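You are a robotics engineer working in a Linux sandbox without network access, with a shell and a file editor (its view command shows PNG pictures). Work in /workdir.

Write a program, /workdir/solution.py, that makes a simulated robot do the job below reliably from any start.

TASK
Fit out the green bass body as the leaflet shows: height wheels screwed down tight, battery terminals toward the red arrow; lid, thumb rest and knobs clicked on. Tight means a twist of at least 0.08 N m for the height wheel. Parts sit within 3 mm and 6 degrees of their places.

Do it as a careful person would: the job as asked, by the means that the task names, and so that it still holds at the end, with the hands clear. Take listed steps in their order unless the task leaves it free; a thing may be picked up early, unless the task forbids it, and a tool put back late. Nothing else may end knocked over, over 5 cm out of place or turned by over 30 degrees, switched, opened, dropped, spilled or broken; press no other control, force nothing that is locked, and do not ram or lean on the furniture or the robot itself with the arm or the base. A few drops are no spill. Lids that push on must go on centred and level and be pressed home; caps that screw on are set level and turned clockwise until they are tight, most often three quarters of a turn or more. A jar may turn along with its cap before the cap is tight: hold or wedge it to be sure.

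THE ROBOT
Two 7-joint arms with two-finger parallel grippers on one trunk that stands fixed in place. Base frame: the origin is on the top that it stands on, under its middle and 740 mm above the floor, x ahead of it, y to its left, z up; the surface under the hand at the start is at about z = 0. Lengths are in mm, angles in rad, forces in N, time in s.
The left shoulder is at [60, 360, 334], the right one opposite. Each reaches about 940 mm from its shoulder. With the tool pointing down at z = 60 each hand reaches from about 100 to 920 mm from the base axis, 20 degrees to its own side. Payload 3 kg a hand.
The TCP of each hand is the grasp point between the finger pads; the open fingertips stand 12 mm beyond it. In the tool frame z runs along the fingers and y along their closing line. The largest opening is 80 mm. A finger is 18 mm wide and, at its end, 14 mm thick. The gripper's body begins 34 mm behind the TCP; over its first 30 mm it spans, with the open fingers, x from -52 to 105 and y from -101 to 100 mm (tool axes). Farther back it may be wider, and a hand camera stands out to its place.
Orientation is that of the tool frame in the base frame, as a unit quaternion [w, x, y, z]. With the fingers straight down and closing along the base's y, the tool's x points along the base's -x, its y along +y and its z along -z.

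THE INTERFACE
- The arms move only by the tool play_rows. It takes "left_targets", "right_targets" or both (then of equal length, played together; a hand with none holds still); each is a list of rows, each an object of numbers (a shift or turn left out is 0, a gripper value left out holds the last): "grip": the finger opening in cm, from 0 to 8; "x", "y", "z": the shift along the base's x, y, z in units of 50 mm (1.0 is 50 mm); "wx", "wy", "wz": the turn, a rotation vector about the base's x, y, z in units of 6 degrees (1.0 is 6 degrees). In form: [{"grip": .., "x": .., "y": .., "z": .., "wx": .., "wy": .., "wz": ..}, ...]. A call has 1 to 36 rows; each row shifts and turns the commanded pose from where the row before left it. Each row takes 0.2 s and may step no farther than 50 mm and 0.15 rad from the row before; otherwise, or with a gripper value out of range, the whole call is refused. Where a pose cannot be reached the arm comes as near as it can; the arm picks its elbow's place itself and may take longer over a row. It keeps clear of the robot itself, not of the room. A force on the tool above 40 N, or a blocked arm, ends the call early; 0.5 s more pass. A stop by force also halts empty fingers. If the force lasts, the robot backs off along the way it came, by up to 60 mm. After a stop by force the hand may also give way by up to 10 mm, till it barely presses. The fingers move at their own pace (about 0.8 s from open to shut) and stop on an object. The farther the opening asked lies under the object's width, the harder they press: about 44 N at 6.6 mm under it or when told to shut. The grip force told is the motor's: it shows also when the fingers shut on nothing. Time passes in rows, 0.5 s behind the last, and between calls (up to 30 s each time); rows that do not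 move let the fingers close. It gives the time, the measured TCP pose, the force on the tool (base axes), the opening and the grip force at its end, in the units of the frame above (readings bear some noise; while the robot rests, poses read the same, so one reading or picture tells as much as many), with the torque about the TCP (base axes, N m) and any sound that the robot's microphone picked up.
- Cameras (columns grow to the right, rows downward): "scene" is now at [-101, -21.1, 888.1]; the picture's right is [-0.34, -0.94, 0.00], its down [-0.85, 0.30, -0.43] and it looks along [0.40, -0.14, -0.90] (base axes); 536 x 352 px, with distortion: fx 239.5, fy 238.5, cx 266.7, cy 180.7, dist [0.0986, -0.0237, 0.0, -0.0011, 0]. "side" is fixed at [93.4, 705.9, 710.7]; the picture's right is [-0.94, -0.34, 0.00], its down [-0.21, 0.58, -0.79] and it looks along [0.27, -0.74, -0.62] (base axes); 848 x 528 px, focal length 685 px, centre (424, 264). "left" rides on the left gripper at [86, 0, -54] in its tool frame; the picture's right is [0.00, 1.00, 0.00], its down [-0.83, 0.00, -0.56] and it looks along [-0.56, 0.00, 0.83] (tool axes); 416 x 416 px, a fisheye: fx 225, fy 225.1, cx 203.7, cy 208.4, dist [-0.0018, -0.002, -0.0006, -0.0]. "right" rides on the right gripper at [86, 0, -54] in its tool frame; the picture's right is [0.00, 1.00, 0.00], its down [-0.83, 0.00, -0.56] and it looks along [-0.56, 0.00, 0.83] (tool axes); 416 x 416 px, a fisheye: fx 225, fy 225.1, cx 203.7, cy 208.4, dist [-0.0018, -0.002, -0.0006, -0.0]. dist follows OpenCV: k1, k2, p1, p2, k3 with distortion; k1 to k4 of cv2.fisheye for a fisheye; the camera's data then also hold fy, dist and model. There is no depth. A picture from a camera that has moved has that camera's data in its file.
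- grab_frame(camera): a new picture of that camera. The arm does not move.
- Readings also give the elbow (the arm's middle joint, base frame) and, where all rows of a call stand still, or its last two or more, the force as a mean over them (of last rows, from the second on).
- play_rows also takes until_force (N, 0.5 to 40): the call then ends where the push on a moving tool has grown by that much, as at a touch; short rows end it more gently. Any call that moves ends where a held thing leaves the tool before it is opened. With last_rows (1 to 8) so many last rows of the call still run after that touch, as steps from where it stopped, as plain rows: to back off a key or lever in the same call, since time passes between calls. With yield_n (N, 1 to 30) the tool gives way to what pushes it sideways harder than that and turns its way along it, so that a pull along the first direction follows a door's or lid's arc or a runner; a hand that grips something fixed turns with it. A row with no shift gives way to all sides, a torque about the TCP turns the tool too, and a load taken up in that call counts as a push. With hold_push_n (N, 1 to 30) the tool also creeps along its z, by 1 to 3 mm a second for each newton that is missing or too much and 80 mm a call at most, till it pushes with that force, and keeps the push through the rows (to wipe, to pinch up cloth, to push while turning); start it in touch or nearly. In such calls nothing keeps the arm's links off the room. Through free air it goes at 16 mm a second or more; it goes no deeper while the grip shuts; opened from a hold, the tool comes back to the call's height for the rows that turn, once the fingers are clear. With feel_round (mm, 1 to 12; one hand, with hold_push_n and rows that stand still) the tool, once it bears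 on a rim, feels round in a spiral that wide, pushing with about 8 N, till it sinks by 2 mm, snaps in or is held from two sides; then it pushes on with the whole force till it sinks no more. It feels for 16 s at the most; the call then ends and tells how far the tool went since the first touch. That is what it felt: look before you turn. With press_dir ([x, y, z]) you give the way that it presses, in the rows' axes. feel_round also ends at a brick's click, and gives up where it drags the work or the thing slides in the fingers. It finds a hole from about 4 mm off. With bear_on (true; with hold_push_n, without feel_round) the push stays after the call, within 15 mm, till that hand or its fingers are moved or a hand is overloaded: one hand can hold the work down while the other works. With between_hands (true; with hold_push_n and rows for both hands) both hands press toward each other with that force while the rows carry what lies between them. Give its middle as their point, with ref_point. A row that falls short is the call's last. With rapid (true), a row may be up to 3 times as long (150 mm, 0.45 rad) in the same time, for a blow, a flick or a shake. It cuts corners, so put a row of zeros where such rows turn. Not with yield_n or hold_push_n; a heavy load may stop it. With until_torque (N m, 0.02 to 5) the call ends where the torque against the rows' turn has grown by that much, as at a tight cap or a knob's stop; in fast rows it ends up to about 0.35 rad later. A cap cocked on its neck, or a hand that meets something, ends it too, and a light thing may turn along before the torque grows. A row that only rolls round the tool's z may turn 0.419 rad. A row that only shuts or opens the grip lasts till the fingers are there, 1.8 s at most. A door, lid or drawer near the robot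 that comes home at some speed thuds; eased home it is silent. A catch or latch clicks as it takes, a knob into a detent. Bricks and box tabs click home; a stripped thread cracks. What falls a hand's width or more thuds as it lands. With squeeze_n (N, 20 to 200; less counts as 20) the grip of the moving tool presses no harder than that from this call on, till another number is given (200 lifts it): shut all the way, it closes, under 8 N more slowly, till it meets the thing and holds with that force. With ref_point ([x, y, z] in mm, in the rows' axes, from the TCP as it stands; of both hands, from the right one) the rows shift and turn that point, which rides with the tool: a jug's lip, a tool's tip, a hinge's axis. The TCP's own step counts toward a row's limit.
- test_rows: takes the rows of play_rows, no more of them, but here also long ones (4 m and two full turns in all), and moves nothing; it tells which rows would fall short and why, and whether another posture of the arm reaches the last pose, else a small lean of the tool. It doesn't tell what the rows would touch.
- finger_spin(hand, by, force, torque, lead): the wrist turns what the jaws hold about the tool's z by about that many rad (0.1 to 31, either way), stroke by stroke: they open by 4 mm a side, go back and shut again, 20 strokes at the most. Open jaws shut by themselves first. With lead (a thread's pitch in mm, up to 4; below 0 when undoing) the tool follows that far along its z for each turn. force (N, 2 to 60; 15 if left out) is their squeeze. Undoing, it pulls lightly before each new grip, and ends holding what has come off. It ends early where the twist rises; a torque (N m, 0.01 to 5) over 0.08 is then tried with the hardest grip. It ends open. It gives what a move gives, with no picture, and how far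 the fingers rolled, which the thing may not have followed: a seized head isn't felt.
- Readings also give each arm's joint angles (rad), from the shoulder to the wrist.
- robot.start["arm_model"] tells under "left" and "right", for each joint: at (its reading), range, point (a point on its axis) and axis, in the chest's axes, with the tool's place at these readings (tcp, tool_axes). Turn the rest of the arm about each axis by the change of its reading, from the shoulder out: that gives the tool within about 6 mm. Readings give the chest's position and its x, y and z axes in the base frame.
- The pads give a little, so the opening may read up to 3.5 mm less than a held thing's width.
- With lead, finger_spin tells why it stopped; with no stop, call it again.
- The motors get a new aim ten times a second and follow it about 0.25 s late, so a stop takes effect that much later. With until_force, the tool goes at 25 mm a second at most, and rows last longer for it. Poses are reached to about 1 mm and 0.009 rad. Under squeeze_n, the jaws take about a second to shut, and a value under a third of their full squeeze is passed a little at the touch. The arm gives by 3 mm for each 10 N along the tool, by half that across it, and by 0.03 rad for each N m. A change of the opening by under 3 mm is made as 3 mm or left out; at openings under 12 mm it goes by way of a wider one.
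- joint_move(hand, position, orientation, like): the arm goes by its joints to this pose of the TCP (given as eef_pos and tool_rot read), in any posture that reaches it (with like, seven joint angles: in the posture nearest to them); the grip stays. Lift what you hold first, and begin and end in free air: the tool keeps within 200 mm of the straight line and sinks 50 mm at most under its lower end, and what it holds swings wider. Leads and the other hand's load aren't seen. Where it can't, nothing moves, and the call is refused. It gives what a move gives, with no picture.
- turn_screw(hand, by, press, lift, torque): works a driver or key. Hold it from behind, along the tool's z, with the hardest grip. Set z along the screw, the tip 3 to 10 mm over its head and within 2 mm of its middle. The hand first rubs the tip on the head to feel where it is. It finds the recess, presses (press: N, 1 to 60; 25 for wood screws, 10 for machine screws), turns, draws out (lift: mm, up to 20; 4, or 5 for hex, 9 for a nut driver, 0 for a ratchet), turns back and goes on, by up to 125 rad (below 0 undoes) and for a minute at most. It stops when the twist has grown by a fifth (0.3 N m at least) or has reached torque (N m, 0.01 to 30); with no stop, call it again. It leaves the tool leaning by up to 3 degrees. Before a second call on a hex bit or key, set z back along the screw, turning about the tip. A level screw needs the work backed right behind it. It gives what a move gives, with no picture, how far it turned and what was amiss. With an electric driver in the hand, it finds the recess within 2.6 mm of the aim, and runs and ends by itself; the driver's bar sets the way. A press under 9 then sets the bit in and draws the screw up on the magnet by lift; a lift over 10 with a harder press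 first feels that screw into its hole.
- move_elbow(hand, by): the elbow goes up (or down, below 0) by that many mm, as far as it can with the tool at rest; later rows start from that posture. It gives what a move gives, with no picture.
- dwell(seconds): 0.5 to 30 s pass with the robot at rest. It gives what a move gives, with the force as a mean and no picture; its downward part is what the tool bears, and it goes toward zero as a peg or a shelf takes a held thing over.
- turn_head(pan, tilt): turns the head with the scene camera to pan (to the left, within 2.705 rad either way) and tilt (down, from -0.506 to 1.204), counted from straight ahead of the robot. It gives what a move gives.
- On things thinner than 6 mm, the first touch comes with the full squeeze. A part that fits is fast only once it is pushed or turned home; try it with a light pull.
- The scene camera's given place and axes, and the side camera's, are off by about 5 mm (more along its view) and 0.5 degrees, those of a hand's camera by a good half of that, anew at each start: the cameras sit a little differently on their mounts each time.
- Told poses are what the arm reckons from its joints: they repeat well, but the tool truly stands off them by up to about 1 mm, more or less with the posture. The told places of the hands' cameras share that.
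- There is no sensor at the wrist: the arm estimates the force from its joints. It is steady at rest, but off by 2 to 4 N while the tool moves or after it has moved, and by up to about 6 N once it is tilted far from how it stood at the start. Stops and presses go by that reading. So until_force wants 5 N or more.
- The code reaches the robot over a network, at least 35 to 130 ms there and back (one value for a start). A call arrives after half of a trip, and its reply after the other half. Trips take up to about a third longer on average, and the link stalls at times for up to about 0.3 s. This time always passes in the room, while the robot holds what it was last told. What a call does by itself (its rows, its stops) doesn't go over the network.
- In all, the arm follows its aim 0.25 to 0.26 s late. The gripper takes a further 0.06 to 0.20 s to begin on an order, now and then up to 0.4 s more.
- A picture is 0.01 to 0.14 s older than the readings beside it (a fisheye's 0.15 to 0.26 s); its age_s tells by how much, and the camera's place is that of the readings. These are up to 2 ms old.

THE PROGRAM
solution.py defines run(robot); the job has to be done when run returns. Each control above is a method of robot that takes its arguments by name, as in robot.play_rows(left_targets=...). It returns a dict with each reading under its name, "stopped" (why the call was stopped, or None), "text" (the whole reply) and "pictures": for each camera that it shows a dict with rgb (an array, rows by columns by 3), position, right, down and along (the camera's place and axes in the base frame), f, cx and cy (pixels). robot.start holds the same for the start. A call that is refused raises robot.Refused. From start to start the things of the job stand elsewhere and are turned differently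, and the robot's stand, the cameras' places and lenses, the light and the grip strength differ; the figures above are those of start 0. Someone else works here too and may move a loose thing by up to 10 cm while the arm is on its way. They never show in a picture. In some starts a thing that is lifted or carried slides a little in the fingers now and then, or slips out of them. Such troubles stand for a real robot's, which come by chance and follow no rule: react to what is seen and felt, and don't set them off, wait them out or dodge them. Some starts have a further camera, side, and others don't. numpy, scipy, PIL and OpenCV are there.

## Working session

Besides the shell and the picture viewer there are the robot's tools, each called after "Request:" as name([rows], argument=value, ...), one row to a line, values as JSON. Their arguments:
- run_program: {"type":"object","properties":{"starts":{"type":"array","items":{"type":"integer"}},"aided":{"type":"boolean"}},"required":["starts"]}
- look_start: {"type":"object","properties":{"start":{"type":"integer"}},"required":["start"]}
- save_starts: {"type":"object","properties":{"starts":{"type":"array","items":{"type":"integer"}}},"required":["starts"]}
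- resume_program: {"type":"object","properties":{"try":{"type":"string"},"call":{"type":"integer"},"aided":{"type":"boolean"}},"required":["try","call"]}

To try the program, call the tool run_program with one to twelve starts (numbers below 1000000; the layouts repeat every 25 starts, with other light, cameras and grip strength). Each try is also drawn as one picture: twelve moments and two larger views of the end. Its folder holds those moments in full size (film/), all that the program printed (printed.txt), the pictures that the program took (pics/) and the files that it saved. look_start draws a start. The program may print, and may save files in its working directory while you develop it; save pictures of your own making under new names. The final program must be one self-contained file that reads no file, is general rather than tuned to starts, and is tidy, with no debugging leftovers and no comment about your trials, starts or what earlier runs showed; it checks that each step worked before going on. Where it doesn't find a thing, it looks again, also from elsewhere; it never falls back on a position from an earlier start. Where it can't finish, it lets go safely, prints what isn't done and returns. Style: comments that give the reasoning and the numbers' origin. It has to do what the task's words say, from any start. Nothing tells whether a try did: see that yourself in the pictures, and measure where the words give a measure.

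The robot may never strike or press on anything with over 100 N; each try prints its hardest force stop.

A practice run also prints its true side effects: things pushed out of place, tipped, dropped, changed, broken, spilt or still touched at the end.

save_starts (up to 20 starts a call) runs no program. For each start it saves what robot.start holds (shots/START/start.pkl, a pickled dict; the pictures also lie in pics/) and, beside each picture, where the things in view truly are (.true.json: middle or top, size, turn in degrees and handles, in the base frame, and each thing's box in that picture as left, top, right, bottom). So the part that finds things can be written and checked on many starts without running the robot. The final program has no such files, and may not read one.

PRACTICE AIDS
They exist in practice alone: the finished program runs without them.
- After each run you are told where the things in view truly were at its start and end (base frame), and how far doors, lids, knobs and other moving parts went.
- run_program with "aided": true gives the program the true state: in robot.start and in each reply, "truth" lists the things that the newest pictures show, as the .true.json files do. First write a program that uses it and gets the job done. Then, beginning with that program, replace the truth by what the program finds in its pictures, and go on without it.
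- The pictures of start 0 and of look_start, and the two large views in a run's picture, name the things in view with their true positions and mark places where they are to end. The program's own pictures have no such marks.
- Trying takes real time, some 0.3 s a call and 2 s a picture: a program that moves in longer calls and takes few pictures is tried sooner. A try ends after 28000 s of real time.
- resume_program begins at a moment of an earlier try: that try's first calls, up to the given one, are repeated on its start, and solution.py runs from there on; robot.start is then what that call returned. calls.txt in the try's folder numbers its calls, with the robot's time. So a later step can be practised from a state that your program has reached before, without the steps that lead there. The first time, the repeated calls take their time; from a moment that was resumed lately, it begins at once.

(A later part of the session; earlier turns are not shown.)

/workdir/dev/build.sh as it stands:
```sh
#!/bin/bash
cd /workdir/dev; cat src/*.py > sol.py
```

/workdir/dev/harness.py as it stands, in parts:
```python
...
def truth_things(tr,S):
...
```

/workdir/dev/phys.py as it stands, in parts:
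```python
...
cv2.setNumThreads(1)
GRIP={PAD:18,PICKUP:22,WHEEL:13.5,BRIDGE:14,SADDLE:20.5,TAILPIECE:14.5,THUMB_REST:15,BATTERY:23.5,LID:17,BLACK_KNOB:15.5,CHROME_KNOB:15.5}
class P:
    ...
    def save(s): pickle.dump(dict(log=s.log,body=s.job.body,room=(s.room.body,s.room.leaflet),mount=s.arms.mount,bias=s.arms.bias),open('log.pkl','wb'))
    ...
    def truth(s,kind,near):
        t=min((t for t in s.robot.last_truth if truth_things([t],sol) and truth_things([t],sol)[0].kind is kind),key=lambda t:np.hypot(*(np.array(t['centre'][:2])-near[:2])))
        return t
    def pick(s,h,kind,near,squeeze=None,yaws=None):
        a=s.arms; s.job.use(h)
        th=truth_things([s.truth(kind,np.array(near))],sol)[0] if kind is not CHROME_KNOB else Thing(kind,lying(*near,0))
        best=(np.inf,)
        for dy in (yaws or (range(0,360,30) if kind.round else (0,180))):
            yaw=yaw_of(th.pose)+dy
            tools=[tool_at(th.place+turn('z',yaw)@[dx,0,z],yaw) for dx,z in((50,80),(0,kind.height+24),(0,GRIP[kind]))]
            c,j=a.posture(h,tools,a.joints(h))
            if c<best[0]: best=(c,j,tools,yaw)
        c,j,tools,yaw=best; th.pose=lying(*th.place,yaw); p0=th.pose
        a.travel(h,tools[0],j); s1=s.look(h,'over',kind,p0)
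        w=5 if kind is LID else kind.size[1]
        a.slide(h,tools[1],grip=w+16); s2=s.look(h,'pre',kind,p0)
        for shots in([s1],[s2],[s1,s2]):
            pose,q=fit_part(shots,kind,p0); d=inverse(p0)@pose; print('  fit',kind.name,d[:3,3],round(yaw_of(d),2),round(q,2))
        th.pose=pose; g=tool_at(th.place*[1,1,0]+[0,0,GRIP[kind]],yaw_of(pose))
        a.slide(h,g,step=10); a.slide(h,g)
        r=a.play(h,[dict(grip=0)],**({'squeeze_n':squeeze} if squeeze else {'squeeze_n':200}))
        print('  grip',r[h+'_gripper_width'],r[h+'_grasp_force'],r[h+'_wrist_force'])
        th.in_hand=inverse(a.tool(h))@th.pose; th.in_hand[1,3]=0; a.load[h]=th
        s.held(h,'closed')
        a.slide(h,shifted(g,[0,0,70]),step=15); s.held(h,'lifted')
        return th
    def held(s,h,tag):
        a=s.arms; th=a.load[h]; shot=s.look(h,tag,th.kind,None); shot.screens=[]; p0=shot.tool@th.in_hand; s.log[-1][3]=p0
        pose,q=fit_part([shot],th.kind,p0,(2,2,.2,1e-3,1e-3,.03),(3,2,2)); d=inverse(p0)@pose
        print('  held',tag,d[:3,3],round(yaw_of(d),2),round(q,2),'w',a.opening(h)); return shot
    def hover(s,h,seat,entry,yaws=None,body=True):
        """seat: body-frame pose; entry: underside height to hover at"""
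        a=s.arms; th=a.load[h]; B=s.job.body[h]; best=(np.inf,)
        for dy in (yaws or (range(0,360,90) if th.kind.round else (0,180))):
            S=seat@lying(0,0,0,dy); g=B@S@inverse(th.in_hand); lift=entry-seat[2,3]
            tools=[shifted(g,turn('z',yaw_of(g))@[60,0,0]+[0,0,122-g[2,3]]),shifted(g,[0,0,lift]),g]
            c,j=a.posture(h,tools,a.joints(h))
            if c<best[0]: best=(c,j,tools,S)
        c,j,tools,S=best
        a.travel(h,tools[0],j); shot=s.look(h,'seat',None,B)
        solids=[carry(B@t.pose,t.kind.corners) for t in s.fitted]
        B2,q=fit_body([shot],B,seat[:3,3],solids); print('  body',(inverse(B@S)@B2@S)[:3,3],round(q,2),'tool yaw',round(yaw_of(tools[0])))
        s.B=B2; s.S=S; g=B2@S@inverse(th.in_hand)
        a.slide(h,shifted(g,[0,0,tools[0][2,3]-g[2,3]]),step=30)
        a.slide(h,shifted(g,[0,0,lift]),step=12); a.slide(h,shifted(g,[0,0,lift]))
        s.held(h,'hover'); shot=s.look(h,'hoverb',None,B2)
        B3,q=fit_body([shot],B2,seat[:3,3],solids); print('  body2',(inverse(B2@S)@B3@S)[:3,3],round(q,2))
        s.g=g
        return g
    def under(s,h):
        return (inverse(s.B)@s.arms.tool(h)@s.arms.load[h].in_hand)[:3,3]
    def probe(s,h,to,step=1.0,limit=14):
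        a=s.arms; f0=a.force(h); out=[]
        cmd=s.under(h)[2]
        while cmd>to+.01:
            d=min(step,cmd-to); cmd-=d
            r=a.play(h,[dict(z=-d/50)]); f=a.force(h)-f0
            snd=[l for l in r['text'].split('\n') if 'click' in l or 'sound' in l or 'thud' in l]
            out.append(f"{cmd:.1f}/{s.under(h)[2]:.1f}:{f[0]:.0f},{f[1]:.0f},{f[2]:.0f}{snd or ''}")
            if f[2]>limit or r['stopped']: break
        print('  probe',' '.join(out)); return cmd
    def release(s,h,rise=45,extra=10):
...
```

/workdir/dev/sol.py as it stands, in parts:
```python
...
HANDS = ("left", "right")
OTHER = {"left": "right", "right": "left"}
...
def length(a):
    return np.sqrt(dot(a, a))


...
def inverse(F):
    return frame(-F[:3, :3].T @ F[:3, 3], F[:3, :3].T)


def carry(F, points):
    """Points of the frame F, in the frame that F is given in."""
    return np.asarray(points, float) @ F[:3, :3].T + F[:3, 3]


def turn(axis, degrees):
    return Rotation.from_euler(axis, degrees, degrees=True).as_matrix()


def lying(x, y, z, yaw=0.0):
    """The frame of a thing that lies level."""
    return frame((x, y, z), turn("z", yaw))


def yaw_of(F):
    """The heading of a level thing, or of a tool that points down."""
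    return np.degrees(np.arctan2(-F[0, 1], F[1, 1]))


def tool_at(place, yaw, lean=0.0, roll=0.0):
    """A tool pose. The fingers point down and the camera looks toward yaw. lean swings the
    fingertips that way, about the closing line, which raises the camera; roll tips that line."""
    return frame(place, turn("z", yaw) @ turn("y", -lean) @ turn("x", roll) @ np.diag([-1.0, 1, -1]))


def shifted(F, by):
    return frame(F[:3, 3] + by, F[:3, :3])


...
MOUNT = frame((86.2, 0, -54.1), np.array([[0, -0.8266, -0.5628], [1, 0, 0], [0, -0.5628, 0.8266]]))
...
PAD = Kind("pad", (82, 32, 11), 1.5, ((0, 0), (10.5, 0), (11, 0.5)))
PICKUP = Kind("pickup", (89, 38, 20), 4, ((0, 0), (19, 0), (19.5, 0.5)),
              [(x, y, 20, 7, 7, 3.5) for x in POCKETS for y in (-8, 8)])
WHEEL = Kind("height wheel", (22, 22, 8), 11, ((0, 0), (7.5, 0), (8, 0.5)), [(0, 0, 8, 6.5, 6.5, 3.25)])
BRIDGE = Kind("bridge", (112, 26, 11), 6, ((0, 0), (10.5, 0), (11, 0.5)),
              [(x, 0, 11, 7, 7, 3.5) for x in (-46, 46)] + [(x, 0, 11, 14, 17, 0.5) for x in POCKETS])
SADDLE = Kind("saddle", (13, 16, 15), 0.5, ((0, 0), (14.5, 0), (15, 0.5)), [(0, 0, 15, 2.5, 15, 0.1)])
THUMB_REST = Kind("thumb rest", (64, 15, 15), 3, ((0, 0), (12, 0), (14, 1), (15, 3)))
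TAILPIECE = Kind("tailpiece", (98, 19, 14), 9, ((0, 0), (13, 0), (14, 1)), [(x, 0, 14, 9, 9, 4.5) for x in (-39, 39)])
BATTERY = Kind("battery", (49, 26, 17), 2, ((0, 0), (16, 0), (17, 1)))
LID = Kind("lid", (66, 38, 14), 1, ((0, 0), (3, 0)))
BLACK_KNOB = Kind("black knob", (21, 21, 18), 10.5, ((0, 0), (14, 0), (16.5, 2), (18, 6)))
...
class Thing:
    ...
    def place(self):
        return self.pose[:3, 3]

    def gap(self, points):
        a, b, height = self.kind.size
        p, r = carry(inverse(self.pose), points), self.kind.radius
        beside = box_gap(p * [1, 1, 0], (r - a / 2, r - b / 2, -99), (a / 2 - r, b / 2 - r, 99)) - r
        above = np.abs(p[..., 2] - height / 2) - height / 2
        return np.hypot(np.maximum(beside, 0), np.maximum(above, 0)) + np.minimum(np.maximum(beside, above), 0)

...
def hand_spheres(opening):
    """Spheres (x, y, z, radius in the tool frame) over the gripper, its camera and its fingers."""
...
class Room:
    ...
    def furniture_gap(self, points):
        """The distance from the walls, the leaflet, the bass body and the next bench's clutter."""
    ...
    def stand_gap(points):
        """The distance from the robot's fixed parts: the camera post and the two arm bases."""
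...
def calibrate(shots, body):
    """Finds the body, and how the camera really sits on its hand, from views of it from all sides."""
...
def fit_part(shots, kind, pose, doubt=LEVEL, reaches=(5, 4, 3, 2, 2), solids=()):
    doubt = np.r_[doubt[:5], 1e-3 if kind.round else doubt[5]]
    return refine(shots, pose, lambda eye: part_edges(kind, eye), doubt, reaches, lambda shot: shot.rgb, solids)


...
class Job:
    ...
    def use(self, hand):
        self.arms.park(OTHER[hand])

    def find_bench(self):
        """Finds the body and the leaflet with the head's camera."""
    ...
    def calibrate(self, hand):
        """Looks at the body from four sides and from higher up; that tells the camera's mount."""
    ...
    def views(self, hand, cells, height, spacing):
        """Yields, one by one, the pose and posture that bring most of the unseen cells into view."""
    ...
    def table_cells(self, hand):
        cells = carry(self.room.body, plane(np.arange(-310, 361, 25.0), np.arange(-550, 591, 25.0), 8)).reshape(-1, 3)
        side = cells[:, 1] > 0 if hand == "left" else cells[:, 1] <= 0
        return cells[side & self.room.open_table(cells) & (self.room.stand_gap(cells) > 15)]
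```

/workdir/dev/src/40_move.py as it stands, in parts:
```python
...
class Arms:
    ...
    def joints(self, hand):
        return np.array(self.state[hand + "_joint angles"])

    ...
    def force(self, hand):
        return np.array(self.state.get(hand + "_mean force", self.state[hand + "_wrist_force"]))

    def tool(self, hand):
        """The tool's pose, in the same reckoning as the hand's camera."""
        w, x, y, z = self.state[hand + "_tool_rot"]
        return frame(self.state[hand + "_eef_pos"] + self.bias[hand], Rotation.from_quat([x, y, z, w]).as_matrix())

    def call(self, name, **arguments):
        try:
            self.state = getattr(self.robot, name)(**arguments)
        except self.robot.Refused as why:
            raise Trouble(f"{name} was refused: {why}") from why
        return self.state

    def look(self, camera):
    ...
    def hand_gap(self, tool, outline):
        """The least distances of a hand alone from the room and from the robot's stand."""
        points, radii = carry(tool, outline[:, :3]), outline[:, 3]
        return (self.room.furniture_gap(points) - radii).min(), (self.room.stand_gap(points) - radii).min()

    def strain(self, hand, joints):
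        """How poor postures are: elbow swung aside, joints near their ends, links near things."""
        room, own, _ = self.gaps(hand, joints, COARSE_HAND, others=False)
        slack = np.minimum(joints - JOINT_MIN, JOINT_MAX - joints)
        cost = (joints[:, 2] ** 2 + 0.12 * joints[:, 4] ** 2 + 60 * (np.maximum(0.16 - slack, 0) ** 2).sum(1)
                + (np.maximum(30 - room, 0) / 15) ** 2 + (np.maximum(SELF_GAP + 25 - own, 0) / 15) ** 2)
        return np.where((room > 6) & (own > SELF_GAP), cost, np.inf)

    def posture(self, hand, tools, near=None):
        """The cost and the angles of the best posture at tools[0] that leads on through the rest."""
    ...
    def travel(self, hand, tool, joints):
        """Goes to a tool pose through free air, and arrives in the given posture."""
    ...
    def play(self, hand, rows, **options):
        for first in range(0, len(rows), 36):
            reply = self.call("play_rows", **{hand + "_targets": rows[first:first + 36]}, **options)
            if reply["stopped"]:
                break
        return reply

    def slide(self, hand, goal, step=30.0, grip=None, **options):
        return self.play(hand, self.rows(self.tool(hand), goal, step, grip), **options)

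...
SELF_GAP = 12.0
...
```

```bash
cd /workdir/dev; python3 - <<'E'
s=open('src/40_move.py').read()
s=s.replace("np.where((room > 6) & (own > SELF_GAP), cost, np.inf)","np.where((room > 1) & (own > SELF_GAP), cost, np.inf)")
open('src/40_move.py','w').write(s)
s=open('phys.py').read()
s=s.replace("BRIDGE:14,","BRIDGE:16,")
s=s.replace("th.pose=pose; g=","pose[2,3]=0; th.pose=pose; g=")
s=s.replace("if 'click' in l or 'sound' in l or 'thud' in l","if 'heard' in l")
s=s.replace("    def hover(s,h,seat,entry,yaws=None,body=True):","    def hover(s,h,seat,entry,yaws=None,on=None):")
s=s.replace("        s.B=B2; s.S=S; g=B2@S@inverse(th.in_hand)\n","""        if on is not None:
            p2,q=fit_part([shot],on.kind,B2@on.pose,solids=[carry(B@t.pose,t.kind.corners) for t in s.fitted if t.kind is SADDLE]); print('  on',(inverse(B2@on.pose)@p2)[:3,3],round(q,2)); B2=p2@inverse(on.pose)
        s.B=B2; s.S=S; g=B2@S@inverse(th.in_hand)
""")
s+='''
    def survey(s):
        a=s.arms; job=s.job; job.find_bench()
        for hand in HANDS:
            q=job.calibrate(hand); d=inverse(MOUNT)@a.mount[hand]
            print(hand,job.body[hand][:3,3],round(yaw_of(job.body[hand]),2),round(q,2))
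            V=[v for v in job.views(hand,job.table_cells(hand),240,70) if v[2]>1]
            while V:
                k=int(np.argmin([np.abs(v[1]-a.joints(hand)).max() for v in V])); tool,joints,_=V.pop(k)
                try: a.travel(hand,tool,joints)
                except Trouble as e: print(e); continue
                s.look(hand,'survey')
        s.save(); pickle.dump(s.robot.last_truth,open('truth.pkl','wb'))
    def things(s,kind=None): return [t for t in truth_things(s.robot.last_truth,sol) if kind in (None,t.kind)]
    def closeups(s):
        a=s.arms
        for h in ('right','left'):
            s.job.use(h)
            for th in sorted(s.things(),key=lambda t:t.place[0]):
                if (th.place[1]>0)!=(h=='left'): continue
                best=(np.inf,)
                for dy in range(0,360,90):
                    yaw=yaw_of(th.pose)+dy; t=tool_at(th.place+turn('z',yaw)@[55,0,85],yaw)
                    if min(a.hand_gap(t,hand_spheres(80)))<15: continue
                    c,j=a.posture(h,[t],a.joints(h)); c+=.3*(dy%180>0)
                    if c<best[0]: best=(c,j,t)
                if best[0]<2.2:
                    try: a.travel(h,best[2],best[1]); s.look(h,'close',th.kind,th.pose)
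                    except Trouble as e: print(e)
        s.save()
    def easy(s,kind,hands=HANDS):
        a=s.arms; out=[]
        for th in s.things(kind):
            if th.place[2]>20: continue
            for h in hands:
                for dy in (range(0,360,90) if kind.round else (0,180)):
                    g=tool_at(th.place+[0,0,GRIP[kind]],yaw_of(th.pose)+dy)
                    c,j=a.posture(h,[shifted(g,turn('z',yaw_of(g))@[50,0,66]),g]); out.append((c+.2*((th.place[1]>0)!=(h=='left')),h,tuple(th.place[:2])))
        return min(out)[1:]
    def take(s,kind,squeeze=None):
        h,xy=s.easy(kind); print(kind.name.upper(),h,np.array(xy)); s.pick(h,kind,xy,squeeze); return h
    def drag(s,kind,lean,press):
        a=s.arms; h,xy=s.easy(kind); s.job.use(h); xy=np.array(xy); t0=s.truth(kind,xy)
        others=[t for t in s.things() if length(t.place[:2]-xy)>3]; best=(-1e9,)
        for an in range(0,360,30):
            way=np.r_[xy,8]+np.linspace(0,1,6)[:,None]*(turn('z',an)@[40,0,0])
            g=min(min(t.gap(way).min() for t in others),s.room.furniture_gap(way).min()-40,s.room.stand_gap(way).min()-150)
            if g>best[0]: best=(g,an)
        an=best[1]; d=turn('z',an)@[40,0,0]; best=(np.inf,)
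        for yaw in (an,an+180):
            t=tool_at((0,0,0),yaw,lean); tip=t[:3,:3]@[-9*np.sign(lean)*-1,0,12]
            t=shifted(t,np.r_[xy,kind.height]-tip)
            c,j=a.posture(h,[shifted(t,[0,0,45]),t,shifted(t,d)],a.joints(h))
            if c<best[0]: best=(c,j,t,yaw)
        c,j,t,yaw=best
        a.travel(h,shifted(t,[0,0,45]),j); a.slide(h,shifted(t,[0,0,4]),step=10,grip=0); a.call('dwell',seconds=.6); f0=a.force(h)
        a.slide(h,shifted(t,[0,0,-press]),step=2); f1=a.force(h); s.look(h,'drag')
        p0=a.tool(h)[:3,3]
        r=a.play(h,[dict(x=d[0]/500,y=d[1]/500)]*10); f2=a.force(h); s.look(h,'drag'); p1=a.tool(h)[:3,3]
        a.slide(h,shifted(a.tool(h),[0,0,60]),step=10); s.look(h,'drag'); t1=s.truth(kind,xy+d[:2]/2)
        print('drag',kind.name,'lean',lean,'pull' if yaw!=an else 'push',d,'tool',p1-p0,'part',np.subtract(t1['centre'],t0['centre']),t1['yaw']-t0['yaw'],t1['tilt'],f1-f0,f2-f0); s.save()
'''
open('phys.py','w').write(s)
E
./build.sh
cat > ../solution.py <<'E'
import sys,os,traceback; sys.path.insert(0,'/workdir/dev')
from phys import *
def attempt(f):
    try: f()
    except Exception: traceback.print_exc(file=sys.stdout)
def run(robot):
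    k=int(os.getcwd().split('start')[-1])%25
    p=P(robot); a=p.arms; p.survey()
    if k==3:
        h=p.take(BATTERY); p.hover(h,lying(104.1,104,26,90),48); p.probe(h,34.5,2); p.release(h)
        for x,torques in((46,(.15,)),(-46,(.15,.3,.5,.8))):
            h=p.take(WHEEL); p.hover(h,lying(x,121.1,45),70); p.probe(h,52,6,6); p.probe(h,48,1,4)
            for tq in torques:
                for n in range(3):
                    t=p.robot.t; r=a.call('finger_spin',hand=h,by=31,force=15,torque=tq,lead=1.5); w=p.truth(WHEEL,a.tool(h)[:3,3])
                    print('  spin',tq,round(p.robot.t-t),p.under(h),w['yaw'],w['foot_top_z'],[l for l in r['text'].split('\n') if l.startswith(('fing','strok','stop','heard'))])
                    if r['stopped']: break
            p.release(h,extra=14)
        h=p.take(BRIDGE); p.hover(h,lying(0,121.1,53),70); p.probe(h,55,5); p.probe(h,50,1,8); p.release(h); br=p.fitted[-1]
        for x in (9.5,28.5):
            h=p.take(SADDLE); p.hover(h,lying(x,121.1,57),68,on=br); p.probe(h,52,1,8); p.release(h)
        h=p.take(TAILPIECE); p.hover(h,lying(0,177.3,45),63); p.probe(h,49,3); p.probe(h,41,1,8); p.release(h)
        h=p.take(THUMB_REST); p.hover(h,lying(78,-1,45,90),56); p.probe(h,48,3); p.probe(h,30,1,34); p.release(h)
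    elif k==8:
        for kind,lean,press in((SADDLE,0,3),(SADDLE,22,3),(SADDLE,-22,3),(WHEEL,22,3),(BLACK_KNOB,22,3),(BRIDGE,22,3),(TAILPIECE,-22,3),(PICKUP,22,3),(PICKUP,22,6),(PAD,22,3),(THUMB_REST,22,3),(LID,22,3)):
            attempt(lambda:p.drag(kind,lean,press))
    elif k==9:
        def tol(kind,seat,entry,top,offs):
            h=p.take(kind); g=p.hover(h,seat,entry); up=entry-seat[2,3]
            for o in offs:
                a.slide(h,shifted(g,[0,0,up]),step=5); a.slide(h,shifted(g,[o[0],o[1],up])); a.slide(h,shifted(g,[o[0],o[1],up])); print(' off',o,p.under(h)-seat[:3,3]); p.probe(h,top-7,1.5,10)
            a.slide(h,shifted(g,[0,0,up]),step=5); p.held(h,'end'); a.slide(h,shifted(g,[0,0,up])); p.probe(h,seat[2,3]-1,2,6); p.release(h)
        attempt(lambda:tol(WHEEL,lying(46,121.1,50),70,67,((1,0),(0,1.5),(-2,0),(0,-3))))
        attempt(lambda:tol(BLACK_KNOB,lying(-98.2,157.1,48),61,58,((1,0),(0,1.5),(-2,0),(0,-3))))
        attempt(lambda:tol(TAILPIECE,lying(0,177.3,45),63,60,((1,0),(0,1.5),(-2,0),(0,-3))))
        attempt(lambda:tol(THUMB_REST,lying(78,-1,46,90),56,53,((1,0),(0,1.5),(-2,0),(0,-3))))
    elif k==10:
        out=[]
        for h,target,bear,r0,yaws in (('right',(60,-360),0,290,(0,180,90)),('right',(60,-360),-50,290,(0,180,90)),('left',(60,-360),60,220,(0,180,90,45)),('left',(0,0),20,230,(0,180,90)),('right',(0,0),-75,190,(0,180,90))):
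            p.job.use(h); u=turn('z',bear)[:,0]
            for dy in yaws:
                for lean in (0,-30,20):
                    t=tool_at(np.r_[target,75]+r0*u,bear+dy,lean)
                    c,j=a.posture(h,[t,shifted(t,-50*u),shifted(t,-100*u)],a.joints(h))
                    if not np.isfinite(c): c,j=a.posture(h,[t,shifted(t,-50*u)],a.joints(h))
                    if not np.isfinite(c) or min(a.hand_gap(t,hand_spheres(80)))<8: continue
                    try: a.travel(h,t,j)
                    except Trouble as e: print(e); continue
                    r=p.robot.test_rows(**{h+'_targets':[dict(x=-u[0]*.1,y=-u[1]*.1)]*36})
                    out.append((h,t,u,a.joints(h),a.joints(OTHER[h]),r['text']))
        pickle.dump(out,open('oracle.pkl','wb'))
    else: p.closeups()
E
(for i in $(seq 1 40); do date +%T; top -bn1 | head -12 | tail -9; sleep 20; done > /tmp/top.log 2>&1 &)
```

```text
(no output)
```

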